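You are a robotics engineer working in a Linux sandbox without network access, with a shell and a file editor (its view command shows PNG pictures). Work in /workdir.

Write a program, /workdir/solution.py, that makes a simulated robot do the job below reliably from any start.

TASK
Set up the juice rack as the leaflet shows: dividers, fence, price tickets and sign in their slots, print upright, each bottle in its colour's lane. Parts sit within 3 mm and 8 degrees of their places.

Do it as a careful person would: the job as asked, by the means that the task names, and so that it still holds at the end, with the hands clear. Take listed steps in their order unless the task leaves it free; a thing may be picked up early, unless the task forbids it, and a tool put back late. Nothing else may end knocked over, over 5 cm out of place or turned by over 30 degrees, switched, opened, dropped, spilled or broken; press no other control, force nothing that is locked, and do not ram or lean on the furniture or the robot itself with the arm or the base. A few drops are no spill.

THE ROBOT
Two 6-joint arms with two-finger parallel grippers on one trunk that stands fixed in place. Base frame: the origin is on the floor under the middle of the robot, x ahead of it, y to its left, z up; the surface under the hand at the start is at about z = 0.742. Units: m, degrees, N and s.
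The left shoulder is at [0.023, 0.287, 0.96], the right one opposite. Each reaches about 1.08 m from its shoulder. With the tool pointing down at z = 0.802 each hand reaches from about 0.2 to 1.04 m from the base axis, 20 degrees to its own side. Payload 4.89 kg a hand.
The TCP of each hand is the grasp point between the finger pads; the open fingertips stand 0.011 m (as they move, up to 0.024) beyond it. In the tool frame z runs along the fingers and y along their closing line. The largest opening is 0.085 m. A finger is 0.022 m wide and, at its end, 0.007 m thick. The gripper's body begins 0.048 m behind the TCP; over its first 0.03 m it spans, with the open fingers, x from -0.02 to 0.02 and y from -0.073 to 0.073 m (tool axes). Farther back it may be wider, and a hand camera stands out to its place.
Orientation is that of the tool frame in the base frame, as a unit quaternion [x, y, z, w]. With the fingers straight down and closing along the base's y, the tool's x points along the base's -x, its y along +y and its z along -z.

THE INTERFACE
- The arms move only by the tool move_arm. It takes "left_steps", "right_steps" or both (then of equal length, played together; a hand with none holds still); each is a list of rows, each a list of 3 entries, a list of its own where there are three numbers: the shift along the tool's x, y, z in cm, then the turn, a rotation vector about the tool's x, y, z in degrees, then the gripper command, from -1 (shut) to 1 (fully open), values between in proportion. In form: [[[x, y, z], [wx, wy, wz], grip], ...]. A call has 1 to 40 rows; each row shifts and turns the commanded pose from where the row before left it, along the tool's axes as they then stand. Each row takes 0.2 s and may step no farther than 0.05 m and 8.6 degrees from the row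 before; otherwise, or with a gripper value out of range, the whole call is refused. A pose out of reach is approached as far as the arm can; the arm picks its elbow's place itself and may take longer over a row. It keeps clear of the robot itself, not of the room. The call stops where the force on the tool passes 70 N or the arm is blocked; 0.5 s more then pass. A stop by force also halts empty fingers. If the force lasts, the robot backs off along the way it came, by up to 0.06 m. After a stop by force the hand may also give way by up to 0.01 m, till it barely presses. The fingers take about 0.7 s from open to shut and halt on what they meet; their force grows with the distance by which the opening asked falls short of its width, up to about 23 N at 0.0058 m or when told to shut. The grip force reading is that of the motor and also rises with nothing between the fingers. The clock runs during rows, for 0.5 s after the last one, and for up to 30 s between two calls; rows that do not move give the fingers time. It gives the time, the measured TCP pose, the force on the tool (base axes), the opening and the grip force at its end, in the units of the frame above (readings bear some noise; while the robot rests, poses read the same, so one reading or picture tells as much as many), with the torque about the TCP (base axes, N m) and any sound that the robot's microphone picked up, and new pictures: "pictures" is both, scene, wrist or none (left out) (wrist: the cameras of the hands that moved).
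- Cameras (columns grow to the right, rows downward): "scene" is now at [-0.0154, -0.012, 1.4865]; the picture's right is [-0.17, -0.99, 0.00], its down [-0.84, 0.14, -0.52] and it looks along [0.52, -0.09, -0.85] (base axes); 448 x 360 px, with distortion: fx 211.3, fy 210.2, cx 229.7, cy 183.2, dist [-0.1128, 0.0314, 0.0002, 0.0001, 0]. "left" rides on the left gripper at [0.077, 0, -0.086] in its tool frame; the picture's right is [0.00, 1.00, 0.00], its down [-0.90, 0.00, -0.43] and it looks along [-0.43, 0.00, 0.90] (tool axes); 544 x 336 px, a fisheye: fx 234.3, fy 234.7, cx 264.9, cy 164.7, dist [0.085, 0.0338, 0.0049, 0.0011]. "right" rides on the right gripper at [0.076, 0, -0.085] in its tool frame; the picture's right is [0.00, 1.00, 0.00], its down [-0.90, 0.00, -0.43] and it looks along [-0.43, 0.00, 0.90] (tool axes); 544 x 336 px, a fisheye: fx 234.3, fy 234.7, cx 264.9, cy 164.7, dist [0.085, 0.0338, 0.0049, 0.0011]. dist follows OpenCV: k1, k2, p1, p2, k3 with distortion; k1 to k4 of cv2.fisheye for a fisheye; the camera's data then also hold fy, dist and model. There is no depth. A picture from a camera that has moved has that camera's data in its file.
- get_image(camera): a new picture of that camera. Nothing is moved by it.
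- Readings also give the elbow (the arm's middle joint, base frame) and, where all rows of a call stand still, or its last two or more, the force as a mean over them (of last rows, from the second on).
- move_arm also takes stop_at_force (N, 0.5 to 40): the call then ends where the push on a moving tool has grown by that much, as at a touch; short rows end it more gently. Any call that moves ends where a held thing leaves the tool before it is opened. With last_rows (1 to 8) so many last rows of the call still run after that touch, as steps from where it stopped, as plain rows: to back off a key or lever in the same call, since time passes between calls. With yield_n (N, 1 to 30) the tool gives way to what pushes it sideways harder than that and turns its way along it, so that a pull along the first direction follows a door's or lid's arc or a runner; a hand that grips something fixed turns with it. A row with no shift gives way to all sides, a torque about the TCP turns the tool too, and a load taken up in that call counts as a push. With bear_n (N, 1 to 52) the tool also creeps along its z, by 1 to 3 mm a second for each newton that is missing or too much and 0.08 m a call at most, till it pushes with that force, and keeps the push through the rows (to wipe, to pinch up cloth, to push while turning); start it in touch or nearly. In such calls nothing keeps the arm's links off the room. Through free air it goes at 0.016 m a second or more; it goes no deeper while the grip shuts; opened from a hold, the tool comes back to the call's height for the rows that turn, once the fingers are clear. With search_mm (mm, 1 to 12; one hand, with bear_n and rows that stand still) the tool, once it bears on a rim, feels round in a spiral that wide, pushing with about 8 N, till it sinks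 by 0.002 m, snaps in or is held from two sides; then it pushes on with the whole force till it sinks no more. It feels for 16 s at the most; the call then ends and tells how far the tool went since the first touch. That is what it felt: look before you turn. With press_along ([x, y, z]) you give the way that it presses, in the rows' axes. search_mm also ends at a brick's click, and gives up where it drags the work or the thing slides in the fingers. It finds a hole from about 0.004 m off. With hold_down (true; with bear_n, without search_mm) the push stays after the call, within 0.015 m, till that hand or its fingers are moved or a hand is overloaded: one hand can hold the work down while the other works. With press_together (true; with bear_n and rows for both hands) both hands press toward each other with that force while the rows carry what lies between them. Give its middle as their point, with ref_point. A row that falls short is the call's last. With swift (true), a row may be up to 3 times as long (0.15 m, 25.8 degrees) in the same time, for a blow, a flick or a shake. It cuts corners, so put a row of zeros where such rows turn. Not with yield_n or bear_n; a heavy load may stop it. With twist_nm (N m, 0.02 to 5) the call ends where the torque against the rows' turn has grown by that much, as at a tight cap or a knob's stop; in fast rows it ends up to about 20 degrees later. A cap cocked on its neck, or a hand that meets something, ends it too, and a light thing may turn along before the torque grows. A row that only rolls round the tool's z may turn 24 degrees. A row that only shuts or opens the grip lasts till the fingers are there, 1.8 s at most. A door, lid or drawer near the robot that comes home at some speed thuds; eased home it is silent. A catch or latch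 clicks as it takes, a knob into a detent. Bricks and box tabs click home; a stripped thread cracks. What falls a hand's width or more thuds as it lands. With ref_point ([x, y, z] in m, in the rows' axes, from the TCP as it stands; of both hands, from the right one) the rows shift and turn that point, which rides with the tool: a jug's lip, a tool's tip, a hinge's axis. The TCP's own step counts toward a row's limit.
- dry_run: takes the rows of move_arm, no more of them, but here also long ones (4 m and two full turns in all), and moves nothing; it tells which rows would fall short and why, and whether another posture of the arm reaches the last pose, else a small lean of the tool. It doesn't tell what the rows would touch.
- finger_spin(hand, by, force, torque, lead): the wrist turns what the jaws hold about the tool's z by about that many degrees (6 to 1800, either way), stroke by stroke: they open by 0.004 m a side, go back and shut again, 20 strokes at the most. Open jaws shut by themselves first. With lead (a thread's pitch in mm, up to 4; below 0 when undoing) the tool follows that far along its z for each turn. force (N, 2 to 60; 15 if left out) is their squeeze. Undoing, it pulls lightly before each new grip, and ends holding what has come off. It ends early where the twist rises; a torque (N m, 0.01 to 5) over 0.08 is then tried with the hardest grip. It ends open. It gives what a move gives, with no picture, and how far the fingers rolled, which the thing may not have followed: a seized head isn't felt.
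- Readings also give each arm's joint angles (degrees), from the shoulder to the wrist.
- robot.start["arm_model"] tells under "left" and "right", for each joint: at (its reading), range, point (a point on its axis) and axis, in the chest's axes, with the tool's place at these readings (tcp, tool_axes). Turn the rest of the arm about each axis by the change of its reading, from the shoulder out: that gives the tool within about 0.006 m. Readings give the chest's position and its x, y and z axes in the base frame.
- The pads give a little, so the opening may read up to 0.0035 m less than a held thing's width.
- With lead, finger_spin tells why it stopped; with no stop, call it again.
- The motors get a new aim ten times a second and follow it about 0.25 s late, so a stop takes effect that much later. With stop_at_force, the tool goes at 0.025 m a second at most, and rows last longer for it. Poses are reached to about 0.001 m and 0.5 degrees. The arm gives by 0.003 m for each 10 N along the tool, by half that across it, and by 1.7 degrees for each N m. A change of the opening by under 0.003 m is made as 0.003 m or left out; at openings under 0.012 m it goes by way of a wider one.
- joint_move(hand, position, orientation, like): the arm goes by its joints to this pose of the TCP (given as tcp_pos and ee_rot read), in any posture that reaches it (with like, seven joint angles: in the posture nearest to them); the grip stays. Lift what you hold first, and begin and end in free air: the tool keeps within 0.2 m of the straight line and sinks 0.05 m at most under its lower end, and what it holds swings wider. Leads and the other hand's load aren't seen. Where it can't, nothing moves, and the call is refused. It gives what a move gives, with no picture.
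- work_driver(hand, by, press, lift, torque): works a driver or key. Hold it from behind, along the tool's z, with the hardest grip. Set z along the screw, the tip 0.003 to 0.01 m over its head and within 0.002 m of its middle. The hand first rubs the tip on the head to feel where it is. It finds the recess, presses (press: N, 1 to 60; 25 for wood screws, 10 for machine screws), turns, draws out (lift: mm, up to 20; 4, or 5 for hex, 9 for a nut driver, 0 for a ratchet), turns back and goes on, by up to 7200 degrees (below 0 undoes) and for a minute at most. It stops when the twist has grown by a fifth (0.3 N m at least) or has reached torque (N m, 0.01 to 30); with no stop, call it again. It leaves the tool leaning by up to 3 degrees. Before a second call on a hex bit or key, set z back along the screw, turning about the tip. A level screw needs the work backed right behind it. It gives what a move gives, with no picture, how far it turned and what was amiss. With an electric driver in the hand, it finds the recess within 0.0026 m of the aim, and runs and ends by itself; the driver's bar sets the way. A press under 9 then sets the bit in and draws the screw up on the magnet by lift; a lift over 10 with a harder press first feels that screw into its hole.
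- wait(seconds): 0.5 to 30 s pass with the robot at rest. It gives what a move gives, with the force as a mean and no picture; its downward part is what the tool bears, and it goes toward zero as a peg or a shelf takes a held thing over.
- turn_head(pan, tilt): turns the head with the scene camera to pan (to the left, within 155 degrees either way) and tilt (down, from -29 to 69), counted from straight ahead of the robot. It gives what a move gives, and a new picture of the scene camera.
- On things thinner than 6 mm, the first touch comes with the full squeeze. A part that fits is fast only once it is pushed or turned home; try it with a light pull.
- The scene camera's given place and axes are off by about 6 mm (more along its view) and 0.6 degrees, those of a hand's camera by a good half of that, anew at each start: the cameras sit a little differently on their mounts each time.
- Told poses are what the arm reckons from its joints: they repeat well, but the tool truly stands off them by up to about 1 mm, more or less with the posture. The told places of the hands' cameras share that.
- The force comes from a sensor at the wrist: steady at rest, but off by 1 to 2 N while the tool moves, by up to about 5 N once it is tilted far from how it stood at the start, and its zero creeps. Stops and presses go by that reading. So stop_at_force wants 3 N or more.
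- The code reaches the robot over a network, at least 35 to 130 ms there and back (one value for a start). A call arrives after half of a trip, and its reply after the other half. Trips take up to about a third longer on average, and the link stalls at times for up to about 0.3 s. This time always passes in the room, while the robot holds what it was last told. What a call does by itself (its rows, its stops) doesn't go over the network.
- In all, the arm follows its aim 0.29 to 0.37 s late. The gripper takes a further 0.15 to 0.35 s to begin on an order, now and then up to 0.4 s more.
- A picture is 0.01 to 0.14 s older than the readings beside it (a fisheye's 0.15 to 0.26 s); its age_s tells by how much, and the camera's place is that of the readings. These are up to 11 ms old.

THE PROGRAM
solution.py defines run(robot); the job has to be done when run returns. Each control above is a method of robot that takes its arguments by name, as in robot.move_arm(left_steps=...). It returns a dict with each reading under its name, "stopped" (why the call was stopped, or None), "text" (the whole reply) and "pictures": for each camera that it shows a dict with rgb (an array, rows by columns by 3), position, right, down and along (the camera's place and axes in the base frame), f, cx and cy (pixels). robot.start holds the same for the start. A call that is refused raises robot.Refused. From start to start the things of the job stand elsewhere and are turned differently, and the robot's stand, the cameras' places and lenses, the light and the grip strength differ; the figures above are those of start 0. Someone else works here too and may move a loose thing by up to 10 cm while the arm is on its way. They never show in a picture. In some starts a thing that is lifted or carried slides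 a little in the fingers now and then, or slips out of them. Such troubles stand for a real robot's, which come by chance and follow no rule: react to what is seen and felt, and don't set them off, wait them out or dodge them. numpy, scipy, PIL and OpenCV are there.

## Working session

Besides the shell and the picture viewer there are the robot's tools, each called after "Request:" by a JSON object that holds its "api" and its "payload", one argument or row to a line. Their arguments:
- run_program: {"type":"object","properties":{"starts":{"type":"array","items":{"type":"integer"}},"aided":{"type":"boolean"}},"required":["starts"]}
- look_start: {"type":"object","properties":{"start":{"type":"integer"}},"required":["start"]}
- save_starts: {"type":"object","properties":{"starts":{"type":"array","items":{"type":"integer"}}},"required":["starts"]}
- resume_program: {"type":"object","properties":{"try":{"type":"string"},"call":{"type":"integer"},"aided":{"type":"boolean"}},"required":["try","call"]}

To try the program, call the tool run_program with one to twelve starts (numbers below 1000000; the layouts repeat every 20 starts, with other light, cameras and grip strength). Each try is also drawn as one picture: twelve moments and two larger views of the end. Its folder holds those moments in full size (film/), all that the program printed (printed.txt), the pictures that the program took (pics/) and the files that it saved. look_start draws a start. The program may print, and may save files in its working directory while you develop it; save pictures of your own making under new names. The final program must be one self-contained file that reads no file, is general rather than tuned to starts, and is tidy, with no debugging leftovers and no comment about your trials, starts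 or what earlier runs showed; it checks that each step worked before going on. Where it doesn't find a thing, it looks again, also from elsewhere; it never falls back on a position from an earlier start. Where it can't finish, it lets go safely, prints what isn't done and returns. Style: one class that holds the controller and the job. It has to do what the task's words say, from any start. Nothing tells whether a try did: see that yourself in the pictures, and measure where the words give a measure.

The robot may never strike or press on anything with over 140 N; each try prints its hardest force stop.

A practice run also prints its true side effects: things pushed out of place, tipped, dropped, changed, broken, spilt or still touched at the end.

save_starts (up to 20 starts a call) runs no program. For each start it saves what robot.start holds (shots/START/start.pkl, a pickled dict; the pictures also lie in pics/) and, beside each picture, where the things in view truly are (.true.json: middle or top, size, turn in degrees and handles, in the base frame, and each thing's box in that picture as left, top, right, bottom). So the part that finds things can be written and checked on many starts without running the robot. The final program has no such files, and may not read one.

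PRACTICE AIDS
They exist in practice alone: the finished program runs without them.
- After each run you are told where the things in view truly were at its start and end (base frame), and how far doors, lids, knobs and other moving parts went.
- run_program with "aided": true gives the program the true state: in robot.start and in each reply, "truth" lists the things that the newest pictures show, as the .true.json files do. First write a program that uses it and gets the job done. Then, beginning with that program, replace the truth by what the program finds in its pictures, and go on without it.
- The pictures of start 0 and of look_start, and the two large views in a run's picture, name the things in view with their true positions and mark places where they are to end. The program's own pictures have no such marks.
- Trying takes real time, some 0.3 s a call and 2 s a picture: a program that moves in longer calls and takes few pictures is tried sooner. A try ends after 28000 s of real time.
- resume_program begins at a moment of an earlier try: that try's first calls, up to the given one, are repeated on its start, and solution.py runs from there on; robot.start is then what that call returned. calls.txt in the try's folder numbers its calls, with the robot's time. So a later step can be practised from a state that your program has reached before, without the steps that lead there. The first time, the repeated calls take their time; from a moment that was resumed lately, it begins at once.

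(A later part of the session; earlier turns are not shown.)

Request:
{"api": "run_program", "payload": {
  "starts": [0,1,2,3,4,7],
  "aided": true
}}

```text
start 0: the program ran to its end; ended at 531 s after 236 calls; force stops 0; side effects: rack ticket pink is still touched; picture: runs/012_start0/film.png
truly, at the start (base frame, m): grey juice rack middle [0.497, -0.022, 0.804], turned -6.0 degrees; red sign middle [0.469, 0.215, 0.781], turned 0.0 degrees; clear fence middle [0.469, 0.17, 0.779], turned 0.0 degrees; white divider middle [0.507, 0.125, 0.775], turned 0.0 degrees; white divider middle [0.394, 0.125, 0.775], turned 0.0 degrees; pink price ticket middle [0.304, 0.125, 0.767], turned 0.0 degrees; yellow price ticket middle [0.324, 0.215, 0.767], turned 0.0 degrees; green price ticket middle [0.324, 0.17, 0.767], turned 0.0 degrees; pink juice bottle middle [0.458, -0.16, 0.803], turned -105.0 degrees; pink juice bottle middle [0.335, -0.23, 0.803], turned -96.0 degrees; yellow juice bottle middle [0.398, -0.228, 0.803], turned -88.0 degrees; yellow juice bottle middle [0.332, -0.164, 0.803], turned -62.0 degrees; green juice bottle middle [0.461, -0.225, 0.803], turned -71.0 degrees; green juice bottle middle [0.395, -0.162, 0.803], turned -79.0 degrees; grey parts holder middle [0.419, 0.17, 0.75], turned -90.0 degrees; silver foot middle [0.514, 0.295, 0.761], turned 90.0 degrees
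truly, at the end (base frame, m): grey juice rack middle [0.497, -0.022, 0.804], turned -6.0 degrees; red sign middle [0.469, 0.215, 0.781], turned 0.0 degrees; clear fence middle [0.492, -0.07, 0.78], turned -6.0 degrees; white divider middle [0.528, -0.017, 0.776], turned 83.0 degrees; white divider middle [0.469, -0.01, 0.776], turned 84.0 degrees; pink price ticket middle [0.43, -0.089, 0.784], turned -7.0 degrees; yellow price ticket middle [0.49, -0.091, 0.768], turned -6.0 degrees; green price ticket middle [0.55, -0.095, 0.768], turned -6.0 degrees; pink juice bottle middle [0.442, 0.022, 0.815], turned -105.0 degrees; pink juice bottle middle [0.435, -0.031, 0.815], turned -96.0 degrees; yellow juice bottle middle [0.495, -0.037, 0.815], turned -88.0 degrees; yellow juice bottle middle [0.502, 0.015, 0.815], turned -62.0 degrees; green juice bottle middle [0.562, 0.009, 0.815], turned -71.0 degrees; green juice bottle middle [0.556, -0.045, 0.815], turned -79.0 degrees; bottle tray middle [0.396, -0.195, 0.756], turned -88.0 degrees; grey parts holder middle [0.419, 0.17, 0.75], turned -90.0 degrees
divider: the divider sits 2.7 mm off its place
fence: the arm fell short
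fence: the fingers missed the fence
fence: the fingers missed the fence
pink ticket: the rack is not where it was
pink ticket: the rack is not where it was
pink ticket: the rack is not where it was
real 893

start 1: the program ran to its end; ended at 501 s after 230 calls; force stops 0; side effects: none; picture: runs/012_start1/film.png
truly, at the start (base frame, m): grey juice rack middle [0.385, -0.03, 0.804], turned -22.0 degrees; red sign middle [0.469, 0.215, 0.781], turned 0.0 degrees; clear fence middle [0.469, 0.17, 0.779], turned 0.0 degrees; white divider middle [0.507, 0.125, 0.775], turned 0.0 degrees; white divider middle [0.394, 0.125, 0.775], turned 0.0 degrees; pink price ticket middle [0.304, 0.125, 0.767], turned 0.0 degrees; yellow price ticket middle [0.324, 0.215, 0.767], turned 0.0 degrees; green price ticket middle [0.324, 0.17, 0.767], turned 0.0 degrees; pink juice bottle middle [0.51, -0.19, 0.803], turned -107.0 degrees; pink juice bottle middle [0.383, -0.255, 0.803], turned -98.0 degrees; yellow juice bottle middle [0.446, -0.256, 0.803], turned -90.0 degrees; yellow juice bottle middle [0.384, -0.189, 0.803], turned -64.0 degrees; green juice bottle middle [0.509, -0.256, 0.803], turned -73.0 degrees; green juice bottle middle [0.447, -0.19, 0.803], turned -81.0 degrees; orange t-shirt middle [0.631, -0.43, 0.762], its own corners (two of the hem, then the upper outer ends) [[0.58, -0.453, 0.743], [0.635, -0.424, 0.742], [0.663, -0.492, 0.741], [0.587, -0.315, 0.741]], the middle of its top edge [0.676, -0.395, 0.742], 22% lying open; price stand leaflet middle [0.79, 0.415, 0.873], turned -90.0 degrees
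truly, at the end (base frame, m): grey juice rack middle [0.385, -0.03, 0.804], turned -22.0 degrees; red sign middle [0.412, 0.035, 0.888], turned -22.0 degrees; clear fence middle [0.367, -0.076, 0.78], turned -22.0 degrees; white divider middle [0.416, -0.033, 0.776], turned 68.0 degrees; white divider middle [0.361, -0.011, 0.776], turned 68.0 degrees; pink price ticket middle [0.304, -0.072, 0.768], turned -22.0 degrees; yellow price ticket middle [0.36, -0.093, 0.768], turned -22.0 degrees; green price ticket middle [0.415, -0.117, 0.768], turned -22.0 degrees; pink juice bottle middle [0.323, -0.023, 0.815], turned -107.0 degrees; pink juice bottle middle [0.342, 0.026, 0.815], turned -98.0 degrees; yellow juice bottle middle [0.397, 0.005, 0.815], turned -90.0 degrees; yellow juice bottle middle [0.379, -0.046, 0.815], turned -64.0 degrees; green juice bottle middle [0.454, -0.018, 0.815], turned -73.0 degrees; green juice bottle middle [0.433, -0.067, 0.815], turned -82.0 degrees; silver stem middle [0.55, 0.438, 0.796], turned 90.0 degrees; red ticket holder middle [0.522, 0.382, 0.766], turned 180.0 degrees
real 855

start 2: the program ran to its end; ended at 367 s after 175 calls; force stops 0; side effects: juice pink is still touched; picture: runs/012_start2/film.png
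truly, at the start (base frame, m): grey juice rack middle [0.539, -0.025, 0.804], turned 100.0 degrees; red sign middle [0.469, 0.215, 0.781], turned 0.0 degrees; clear fence middle [0.469, 0.17, 0.779], turned 0.0 degrees; white divider middle [0.507, 0.125, 0.775], turned 0.0 degrees; white divider middle [0.394, 0.125, 0.775], turned 0.0 degrees; pink price ticket middle [0.304, 0.125, 0.767], turned 0.0 degrees; yellow price ticket middle [0.324, 0.215, 0.767], turned 0.0 degrees; green price ticket middle [0.324, 0.17, 0.767], turned 0.0 degrees; pink juice bottle middle [0.476, -0.184, 0.803], turned -107.0 degrees; pink juice bottle middle [0.35, -0.251, 0.803], turned -98.0 degrees; yellow juice bottle middle [0.413, -0.251, 0.803], turned -90.0 degrees; yellow juice bottle middle [0.35, -0.185, 0.803], turned -64.0 degrees; green juice bottle middle [0.476, -0.25, 0.803], turned -73.0 degrees; green juice bottle middle [0.413, -0.185, 0.803], turned -81.0 degrees; orange t-shirt middle [0.631, -0.43, 0.762], its own corners (two of the hem, then the upper outer ends) [[0.58, -0.453, 0.743], [0.635, -0.424, 0.742], [0.663, -0.492, 0.741], [0.587, -0.315, 0.741]], the middle of its top edge [0.676, -0.395, 0.742], 22% lying open; rack leaflet middle [0.775, -0.038, 0.873], turned -90.0 degrees
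truly, at the end (base frame, m): grey juice rack middle [0.539, -0.025, 0.804], turned 100.0 degrees; red sign middle [0.469, 0.215, 0.781], turned 0.0 degrees; clear fence middle [0.587, -0.016, 0.78], turned -80.0 degrees; white divider middle [0.524, 0.003, 0.776], turned 10.0 degrees; white divider middle [0.535, -0.056, 0.776], turned 10.0 degrees; pink price ticket middle [0.304, 0.125, 0.767], turned 0.0 degrees; yellow price ticket middle [0.324, 0.215, 0.767], turned 0.0 degrees; green price ticket middle [0.324, 0.17, 0.767], turned 0.0 degrees; pink juice bottle middle [0.567, -0.081, 0.829], turned -107.0 degrees; pink juice bottle middle [0.513, -0.09, 0.815], turned -92.0 degrees; yellow juice bottle middle [0.503, -0.031, 0.815], turned -90.0 degrees; yellow juice bottle middle [0.556, -0.022, 0.815], turned -64.0 degrees; green juice bottle middle [0.545, 0.038, 0.815], turned -72.0 degrees; green juice bottle middle [0.492, 0.027, 0.815], turned -81.0 degrees; rack leaflet middle [0.775, -0.038, 0.873], turned -90.0 degrees; bottle tray middle [0.413, -0.218, 0.756], turned -90.0 degrees
divider: the arm fell short
divider: no divider is in sight
divider: the divider is not where it was
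pink bottle: the rack is not where it was
pink bottle: the rack is not where it was
pink bottle: the rack is not where it was
real 616

start 3: the program ran to its end; ended at 482 s after 230 calls; force stops 0; side effects: none; picture: runs/012_start3/film.png
truly, at the start (base frame, m): grey juice rack middle [0.452, -0.087, 0.804], turned 75.0 degrees; red sign middle [0.479, 0.161, 0.781], turned 3.0 degrees; clear fence middle [0.482, 0.116, 0.779], turned 3.0 degrees; white divider middle [0.522, 0.072, 0.775], turned 3.0 degrees; white divider middle [0.409, 0.067, 0.775], turned 3.0 degrees; pink price ticket middle [0.319, 0.063, 0.767], turned 3.0 degrees; yellow price ticket middle [0.335, 0.154, 0.767], turned 3.0 degrees; green price ticket middle [0.337, 0.109, 0.767], turned 3.0 degrees; pink juice bottle middle [0.532, -0.247, 0.803], turned -107.0 degrees; pink juice bottle middle [0.406, -0.313, 0.803], turned -98.0 degrees; yellow juice bottle middle [0.469, -0.313, 0.803], turned -90.0 degrees; yellow juice bottle middle [0.406, -0.247, 0.803], turned -64.0 degrees; green juice bottle middle [0.532, -0.313, 0.803], turned -73.0 degrees; green juice bottle middle [0.469, -0.247, 0.803], turned -81.0 degrees; orange t-shirt middle [0.681, -0.48, 0.762], its own corners (two of the hem, then the upper outer ends) [[0.631, -0.503, 0.743], [0.685, -0.474, 0.742], [0.714, -0.542, 0.741], [0.637, -0.365, 0.741]], the middle of its top edge [0.726, -0.445, 0.742], 22% lying open; bottle tray middle [0.469, -0.28, 0.756], turned -90.0 degrees
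truly, at the end (base frame, m): grey juice rack middle [0.452, -0.087, 0.804], turned 75.0 degrees; red sign middle [0.382, -0.069, 0.888], turned 75.0 degrees; clear fence middle [0.498, -0.099, 0.78], turned 75.0 degrees; white divider middle [0.45, -0.056, 0.776], turned -15.0 degrees; white divider middle [0.435, -0.114, 0.776], turned -15.0 degrees; pink price ticket middle [0.501, -0.162, 0.768], turned 75.0 degrees; yellow price ticket middle [0.517, -0.104, 0.768], turned 75.0 degrees; green price ticket middle [0.533, -0.047, 0.768], turned 75.0 degrees; pink juice bottle middle [0.401, -0.136, 0.815], turned -106.0 degrees; pink juice bottle middle [0.454, -0.15, 0.815], turned -98.0 degrees; yellow juice bottle middle [0.467, -0.091, 0.815], turned -90.0 degrees; yellow juice bottle middle [0.416, -0.078, 0.815], turned -64.0 degrees; green juice bottle middle [0.483, -0.034, 0.815], turned -73.0 degrees; green juice bottle middle [0.431, -0.019, 0.815], turned -81.0 degrees; silver stem middle [0.6, 0.388, 0.796], turned 90.0 degrees; red ticket holder middle [0.572, 0.332, 0.766], turned -180.0 degrees
sign: the sign sits 3.5 mm off its place
real 816

start 4: the program ran to its end; ended at 535 s after 247 calls; force stops 0; side effects: none; picture: runs/012_start4/film.png
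truly, at the start (base frame, m): grey juice rack middle [0.583, 0.001, 0.804], turned 169.0 degrees; red sign middle [0.588, 0.236, 0.781], turned -2.0 degrees; clear fence middle [0.587, 0.191, 0.779], turned -2.0 degrees; white divider middle [0.623, 0.145, 0.775], turned -2.0 degrees; white divider middle [0.51, 0.148, 0.775], turned -2.0 degrees; pink price ticket middle [0.42, 0.151, 0.767], turned -2.0 degrees; yellow price ticket middle [0.443, 0.241, 0.767], turned -2.0 degrees; green price ticket middle [0.442, 0.196, 0.767], turned -2.0 degrees; pink juice bottle middle [0.532, -0.147, 0.803], turned -107.0 degrees; pink juice bottle middle [0.406, -0.213, 0.803], turned -98.0 degrees; yellow juice bottle middle [0.469, -0.213, 0.803], turned -90.0 degrees; yellow juice bottle middle [0.406, -0.147, 0.803], turned -64.0 degrees; green juice bottle middle [0.532, -0.213, 0.803], turned -73.0 degrees; green juice bottle middle [0.469, -0.147, 0.803], turned -81.0 degrees; grey parts holder middle [0.537, 0.193, 0.75], turned -92.0 degrees; silver foot middle [0.564, 0.345, 0.761], turned 90.0 degrees
truly, at the end (base frame, m): grey juice rack middle [0.583, 0.001, 0.804], turned 169.0 degrees; red sign middle [0.587, 0.233, 0.781], turned -2.0 degrees; clear fence middle [0.593, 0.049, 0.78], turned -11.0 degrees; white divider middle [0.552, -0.002, 0.776], turned 79.0 degrees; white divider middle [0.611, -0.014, 0.776], turned 79.0 degrees; pink price ticket middle [0.655, 0.055, 0.768], turned -11.0 degrees; yellow price ticket middle [0.596, 0.069, 0.768], turned -11.0 degrees; green price ticket middle [0.538, 0.08, 0.768], turned -11.0 degrees; pink juice bottle middle [0.634, -0.047, 0.815], turned -107.0 degrees; pink juice bottle middle [0.647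, 0.006, 0.815], turned -98.0 degrees; yellow juice bottle middle [0.587, 0.018, 0.815], turned -92.0 degrees; yellow juice bottle middle [0.576, -0.036, 0.815], turned -64.0 degrees; green juice bottle middle [0.519, -0.024, 0.815], turned -73.0 degrees; green juice bottle middle [0.528, 0.029, 0.815], turned -81.0 degrees; silver stem middle [0.6, 0.488, 0.796], turned 90.0 degrees; folded orange t-shirt middle [0.399, -0.375, 0.771], turned -89.0 degrees
green bottle: the views of the rack disagree
sign: the sign left the fingers
sign: the hand met something on its way
sign: the hand met something on its way
real 852

start 7: the program ran to its end; ended at 546 s after 236 calls; force stops 0; side effects: none; picture: runs/012_start7/film.png
truly, at the start (base frame, m): grey juice rack middle [0.493, -0.001, 0.804], turned -88.0 degrees; red sign middle [0.497, 0.242, 0.781], turned -2.0 degrees; clear fence middle [0.495, 0.197, 0.779], turned -2.0 degrees; white divider middle [0.531, 0.15, 0.775], turned -2.0 degrees; white divider middle [0.418, 0.155, 0.775], turned -2.0 degrees; pink price ticket middle [0.328, 0.158, 0.767], turned -2.0 degrees; yellow price ticket middle [0.352, 0.247, 0.767], turned -2.0 degrees; green price ticket middle [0.35, 0.202, 0.767], turned -2.0 degrees; pink juice bottle middle [0.532, -0.147, 0.803], turned -107.0 degrees; pink juice bottle middle [0.406, -0.213, 0.803], turned -98.0 degrees; yellow juice bottle middle [0.469, -0.213, 0.803], turned -90.0 degrees; yellow juice bottle middle [0.406, -0.147, 0.803], turned -64.0 degrees; green juice bottle middle [0.532, -0.213, 0.803], turned -73.0 degrees; green juice bottle middle [0.469, -0.147, 0.803], turned -81.0 degrees; orange t-shirt middle [0.681, -0.38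, 0.762], its own corners (two of the hem, then the upper outer ends) [[0.631, -0.403, 0.743], [0.685, -0.374, 0.742], [0.713, -0.442, 0.741], [0.637, -0.265, 0.741]], the middle of its top edge [0.726, -0.345, 0.742], 22% lying open; grey parts holder middle [0.445, 0.199, 0.75], turned -92.0 degrees
truly, at the end (base frame, m): grey juice rack middle [0.493, -0.001, 0.804], turned -88.0 degrees; red sign middle [0.563, 0.0, 0.888], turned -88.0 degrees; clear fence middle [0.445, -0.003, 0.78], turned -88.0 degrees; white divider middle [0.503, -0.031, 0.776], turned 2.0 degrees; white divider middle [0.502, 0.029, 0.776], turned 2.0 degrees; pink price ticket middle [0.424, 0.057, 0.768], turned -88.0 degrees; yellow price ticket middle [0.425, -0.004, 0.768], turned -88.0 degrees; green price ticket middle [0.428, -0.063, 0.768], turned -88.0 degrees; pink juice bottle middle [0.531, 0.06, 0.815], turned -111.0 degrees; pink juice bottle middle [0.475, 0.059, 0.815], turned -98.0 degrees; yellow juice bottle middle [0.531, -0.001, 0.815], turned -90.0 degrees; yellow juice bottle middle [0.406, -0.147, 0.803], turned -64.0 degrees; green juice bottle middle [0.481, -0.062, 0.815], turned -73.0 degrees; green juice bottle middle [0.534, -0.061, 0.815], turned -81.0 degrees; silver stem middle [0.6, 0.488, 0.796], turned 90.0 degrees; red ticket holder middle [0.572, 0.432, 0.766], turned -180.0 degrees
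fence: the arm fell short
fence: the arm fell short
fence: the fingers missed the fence
yellow bottle: no yellow bottle is in sight
yellow bottle: no yellow bottle is in sight
yellow bottle: no yellow bottle is in sight
real 867
```

```bash
cd /workdir; grep -v 'STOP.*as was asked' runs/012_start0/notes.txt | grep -v '   rack'
```

```text
[3] survey rack [502.25 -20.34 740.21  -6.48   0.     0.  ] 0.8
[9] calib left [0.8, 0.86, 0.83, 0.88] [ 3.26 -2.91 -2.9   0.04  0.16  0.03] [496.95 -21.43 742.07  -6.49   0.     0.  ] 0.8
[13] holder [418.66 170.48 741.92  -0.01   0.     0.  ] 0.79
[13]    divider None [-0.78  0.04  0.2  -0.02  0.13 -0.05] 0.79
[13]    divider None [-0.03 -0.13  0.03 -0.04  0.   -0.16] 0.93
[13]    fence None [-0.12 -0.03  0.27  0.07  0.06 -0.25] 0.95
[13]    sign None [-0.15 -0.03 -0.05 -0.08  0.25  0.14] 0.77
[13]    ticket pink [ 0.34 -0.1   0.36  0.02 -0.29 -0.05] 0.69
[13]    ticket green [ 0.15  0.15 -0.4  -0.02  0.22  0.32] 0.85
[13]    ticket yellow [ 1.3  -0.8  -3.74  0.02 -0.14 -2.69] 0.79
[13] divider grip 6.0 [ 0.   -0.05 60.24  0.    0.    0.05]
[15] divider seen [ 0.31  0.12  0.   -0.11  0.   -0.02] 0.97
[17]    width 2.7
[22]       above None [ 4.09 26.93] [0.2, 0.0, 0.3] TRUE [ 0.6 -0.4 32. ] 6 [0.774, 0.842]
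[23]       floor None [3.92 0.13] [-0.2, 0.0, 0.8] TRUE [ 0.8 -1.4  5. ] 6 [0.747, 0.816]
[24]       end True [0.91 0.23] [0.5, 1.2, 0.2] TRUE [-2.3 -0.7  6. ] 7 [0.747, 0.816]
[25]       down False [ 6.63 -5.07] [-1.0, 2.2, 6.9] TRUE [-0.4 -0.5  0. ] 0 [0.747, 0.805]
[30]    check [ 0.93 -0.16 -0.4  -0.09 -0.25  0.23] 0.83 TRUE [-0.4 -0.5  0. ] 0 [0.747, 0.805]
[30] divider grip 5.4 [ -2.3   -0.15  60.04  -0.03 -10.     0.16]
[32] divider seen [ 0.01  0.47  0.   -0.24  0.    0.01] 0.87
[34]    width 2.7
[39]       above None [ 3.61 26.85] [0.3, 0.5, 0.2] TRUE [-0.1 -2.2 32. ] 6 [0.774, 0.842]
[40]       floor None [3.02 0.15] [-1.5, 1.0, 1.1] TRUE [-1.2 -1.3  5. ] 6 [0.747, 0.815]
[41]       end True [1.4  0.35] [-1.3, 0.7, 0.3] TRUE [-2.2 -1.5  5. ] 6 [0.747, 0.815]
[42]       down True [ 6.92 -5.05] [-0.6, 0.0, 0.6] TRUE [-0.2 -1.2  0. ] 0 [0.747, 0.805]
[47]    check [ 0.45  1.65 -2.08  0.1   0.08 -4.65] 0.8 TRUE [-0.2 -1.2  0. ] 0 [0.747, 0.805]
[47] PRINT divider: the divider sits 2.7 mm off its place
[47] fence grip 6.0 [ 0.   -0.27 68.24  0.    0.    0.25]
[49] fence seen [ 0.01 -0.22  0.   -0.1   0.   -0.06] 0.9
[51]    width 2.7
[56]       above None [ 3.63 26.39] [0.3, 0.5, 0.4] TRUE [-0.8  0.5 32. ] 4 [0.773, 0.85]
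[57]       floor None [3.38 0.19] [0.3, -0.4, 0.6] TRUE [-0.6 -0.5  5. ] 4 [0.747, 0.824]
[58]       end True [-0.33  0.69] [-0.7, -0.6, 0.0] TRUE [ 2.3 -0.1  6. ] 4 [0.747, 0.825]
[59]       down False [ 3.99 -5.31] [-1.9, 0.9, 7.3] TRUE [ 0.4 -0.4  0. ] 0 [0.747, 0.813]
[60] PRINT fence: the arm fell short
[63] survey rack [496.94 -21.65 741.42  -6.48   0.     0.  ] 0.61
[67] holder [418.69 170.48 741.95  -0.05   0.     0.  ] 0.72
[67]    divider None [ 0.46  0.77 11.54 -0.09  0.22 -2.52] 0.35
[67]    divider None [-1.63  0.09  0.11 -0.02 -0.16  8.14] 0.3
[67]    fence None [-1.66 -0.05 10.11  0.02 -0.05  1.44] 0.57
[67]    sign None [-0.25 -0.05 -0.13 -0.09  0.4   0.07] 0.8
[67]    ticket pink [ 0.61 -0.08  0.75 -0.02 -0.32 -0.3 ] 0.67
[67]    ticket green [-0.14  0.6  -3.82 -0.02 -0.08  3.85] 0.86
[67]    ticket yellow [-0.15 -0.07  0.18  0.04 -0.05 -0.09] 0.83
[67] fence grip 6.0 [ 0.    1.58 68.22  0.    0.   -1.44]
[69] fence seen [ 0.54 -0.73  0.   -0.01  0.    0.1 ] 0.49
[71]    width 0.0
[72] PRINT fence: the fingers missed the fence
[75] survey rack [497.01 -21.72 741.3   -6.45   0.     0.  ] 0.62
[79] holder [418.74 170.38 741.92  -0.06   0.     0.  ] 0.68
[79]    divider None [-1.69 -0.32 -0.07 -0.   -0.23 -5.41] 0.23
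[79]    divider None [-1.67  0.55 11.26  0.01  0.02 -3.13] 0.44
[79]    fence None [-1.43 -0.11 10.13 -0.02  0.36  1.22] 0.58
[79]    sign None [-0.27 -0.06 -0.57  0.03  0.49  0.  ] 0.79
[79]    ticket pink [ 1.17 -0.66  0.39 -0.   -0.25 -1.66] 0.7
[79]    ticket green [ 0.86 -0.64 -1.23 -0.04 -0.06 -1.27] 0.78
[79]    ticket yellow [-0.51 -0.81 -4.21  0.05 -0.06 -2.71] 0.8
[79] fence grip 6.0 [ 0.    1.33 68.22  0.    0.   -1.22]
[81] fence seen [-0.06 -0.44  0.    0.5   0.    0.12] 0.51
[83]    width 0.0
[84] PRINT fence: the fingers missed the fence
[88] survey rack [498.49 -23.94 732.79  -6.33   0.     0.  ] 0.57
[94] calib right [0.57, 0.28, 0.66, 0.26] [ 1.33 -1.35 -9.65  0.33  0.1  -0.12] [497.09 -21.7  741.91  -6.44   0.     0.  ] 0.56
[94] yellow [ 332.2  -163.64  746.61]
[94] pink [ 457.25 -159.11  746.73]
[94] yellow [ 397.23 -226.69  746.48]
[94] green [ 459.72 -224.57  746.1 ]
[94] pink [ 334.77 -229.02  746.53]
[94] green [ 394.73 -161.31  744.51]
[96] green bottle seen [-0.87 -0.91  0.   -0.    0.    0.  ] 0.79
[98]    width 28.5
[103]    in hand [ 0.33 -0.17  3.54  0.   -1.43 -0.19] 0.64 TRUE [-0.3 -0.7 -0. ] 0 [0.771, 0.887]
[104]    down True [ 0.28 -0.94  0.1  -0.16  0.09 -0.01] [-0.5, 0.5, 0.8]
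[107]    check [-0.21 -1.08  0.01 -0.    0.    0.  ] 0.69 TRUE [ 0.5 -1.2 -0.5] 0 [0.758, 0.873]
[110] yellow bottle seen [-0.93  0.31  0.   -0.    0.    0.  ] 0.83
[112]    width 28.8
[117]    in hand [ 0.4   0.2   3.65  0.   -1.56 -0.24] 0.73 TRUE [-0.1 -0.1 -0.2] 0 [0.772, 0.887]
[118]    down True [-0.26 -0.66  0.2  -0.16 -0.   -0.01] [0.4, 0.3, -1.9]
[121]    check [-0.52 -0.69  0.01 -0.    0.    0.  ] 0.71 TRUE [-0.4 -0.8 -0.5] 0 [0.758, 0.873]
[124] pink bottle seen [-0.8  -0.37  0.01  0.    0.    0.  ] 0.72
[126]    width 28.5
[131]    in hand [ 0.66 -0.02  2.43  0.   -1.47 -0.24] 0.72 TRUE [ 0.3 -0.5  0.2] 0 [0.772, 0.887]
[132]    down True [-0.66 -0.67  0.21 -0.1  -0.16 -0.09] [0.6, 0.1, -0.8]
[135]    check [-0.37 -0.56  0.01  0.    0.    0.  ] 0.68 TRUE [-0.2 -0.5 -0.5] 0 [0.758, 0.873]
[138] green bottle seen [-0.53  0.2   0.    0.    0.    0.  ] 0.81
[140]    width 28.8
[145]    in hand [-0.62 -0.09  2.09 -0.   -0.54 -0.12] 0.62 TRUE [ 0.  0. -0.] 0 [0.772, 0.887]
[146]    down True [ 0.52 -0.18 -0.1  -0.14 -0.   -0.09] [0.1, 0.1, 0.3]
[149]    check [-0.42 -0.38  0.01 -0.    0.    0.  ] 0.71 TRUE [ 0.4 -1.  -0.5] 0 [0.758, 0.873]
[152] yellow bottle seen [-1.67 -0.3   0.    0.    0.    0.  ] 0.72
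[154]    width 28.5
[159]    in hand [ 0.03  0.14  0.74 -0.    0.19  0.05] 0.69 TRUE [ 1.   0.2 -0.6] 0 [0.772, 0.887]
[160]    down True [ 0.36  0.95  0.2  -0.03  0.08 -0.09] [0.0, -0.4, -0.5]
[163]    check [0.82 0.88 0.01 0.   0.   0.  ] 0.73 TRUE [ 1.7  0.4 -0.5] 0 [0.758, 0.873]
[166] pink bottle seen [-1.65  0.36 -0.    0.    0.    0.  ] 0.74
[168]    width 28.8
[173]    in hand [-0.99  0.38  1.14  0.    0.1   0.2 ] 0.66 TRUE [0.  0.4 0. ] 0 [0.771, 0.887]
[174]    down True [ 0.97  0.07 -0.   -0.07  0.    0.16] [0.5, 0.5, -0.4]
[177]    check [0.51 0.76 0.01 0.   0.   0.  ] 0.72 TRUE [ 1.1  0.4 -0.5] 0 [0.758, 0.873]
[179] green ticket grip 2.42 [ 0.   -1.03 52.22  0.    0.    1.27]
[181] green ticket seen [-0.31 -0.31 -0.   -0.07  0.   -0.01] 0.79
[183]    width 2.1
[188]       above None [ 4.63 19.48] [0.0, 0.6, 0.4] TRUE [ -3.9 -10.8  23. ] 15 [0.769, 0.813]
[189]       floor None [4.56 5.64] [0.7, 0.5, 0.8] TRUE [-3.4 -6.7  9. ] 16 [0.755, 0.799]
[190]       end True [-1.47  5.81] [-0.4, 0.8, 0.3] TRUE [ 1.7 -7.1 10. ] 16 [0.756, 0.8]
[191]       down False [2.23 1.77] [-2.2, 1.4, 3.3] TRUE [ 0.6 -6.2  5. ] 16 [0.753, 0.794]
[197]    check [ 0.74  1.81 -0.26 -0.05  0.12 -5.58] 0.85 TRUE [0.8 0.8 0. ] 5 [0.747, 0.789]
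[197] yellow ticket grip -0.57 [ 0.   -2.21 52.18  0.    0.    2.71]
[199] yellow ticket seen [ 0.16 -0.99  0.   -0.03  0.    0.06] 0.8
[201]    width 2.1
[206]       above None [ 4.31 18.65] [0.1, 0.8, 0.0] TRUE [ -2.2 -11.6  31. ] 15 [0.777, 0.821]
[207]       floor None [ 4.94 -3.68] [-0.6, -0.3, 2.4] TRUE [-2.8 -5.6  9. ] 15 [0.755, 0.799]
[208]       end True [-0.31 -4.11] [-1.7, 0.4, -0.3] TRUE [ 2.2 -6.   9. ] 15 [0.754, 0.799]
[209]       down False [ 3.08 -7.17] [-1.4, -1.2, 2.6] TRUE [ 1.1 -5.2  5. ] 14 [0.753, 0.794]
[215]    check [ 0.54 -1.06 -0.39 -0.01  0.02  3.77] 0.7 TRUE [ 0.8 -2.2  0. ] 5 [0.747, 0.789]
[215] pink ticket grip 4.0 [ 0.   -1.35 52.22  0.    0.    1.66]
[217] pink ticket seen [-0.22 -0.18 -0.    0.16  0.   -0.  ] 0.77
[219]    width 2.1
[224] PRINT pink ticket: the rack is not where it was
[226] survey rack [497.16 -21.06 744.18  -6.48   0.     0.  ] 0.17
[230] PRINT pink ticket: the rack is not where it was
[232] survey rack [496.82 -21.76 741.09  -6.37   0.     0.  ] 0.25
[236] PRINT pink ticket: the rack is not where it was
```

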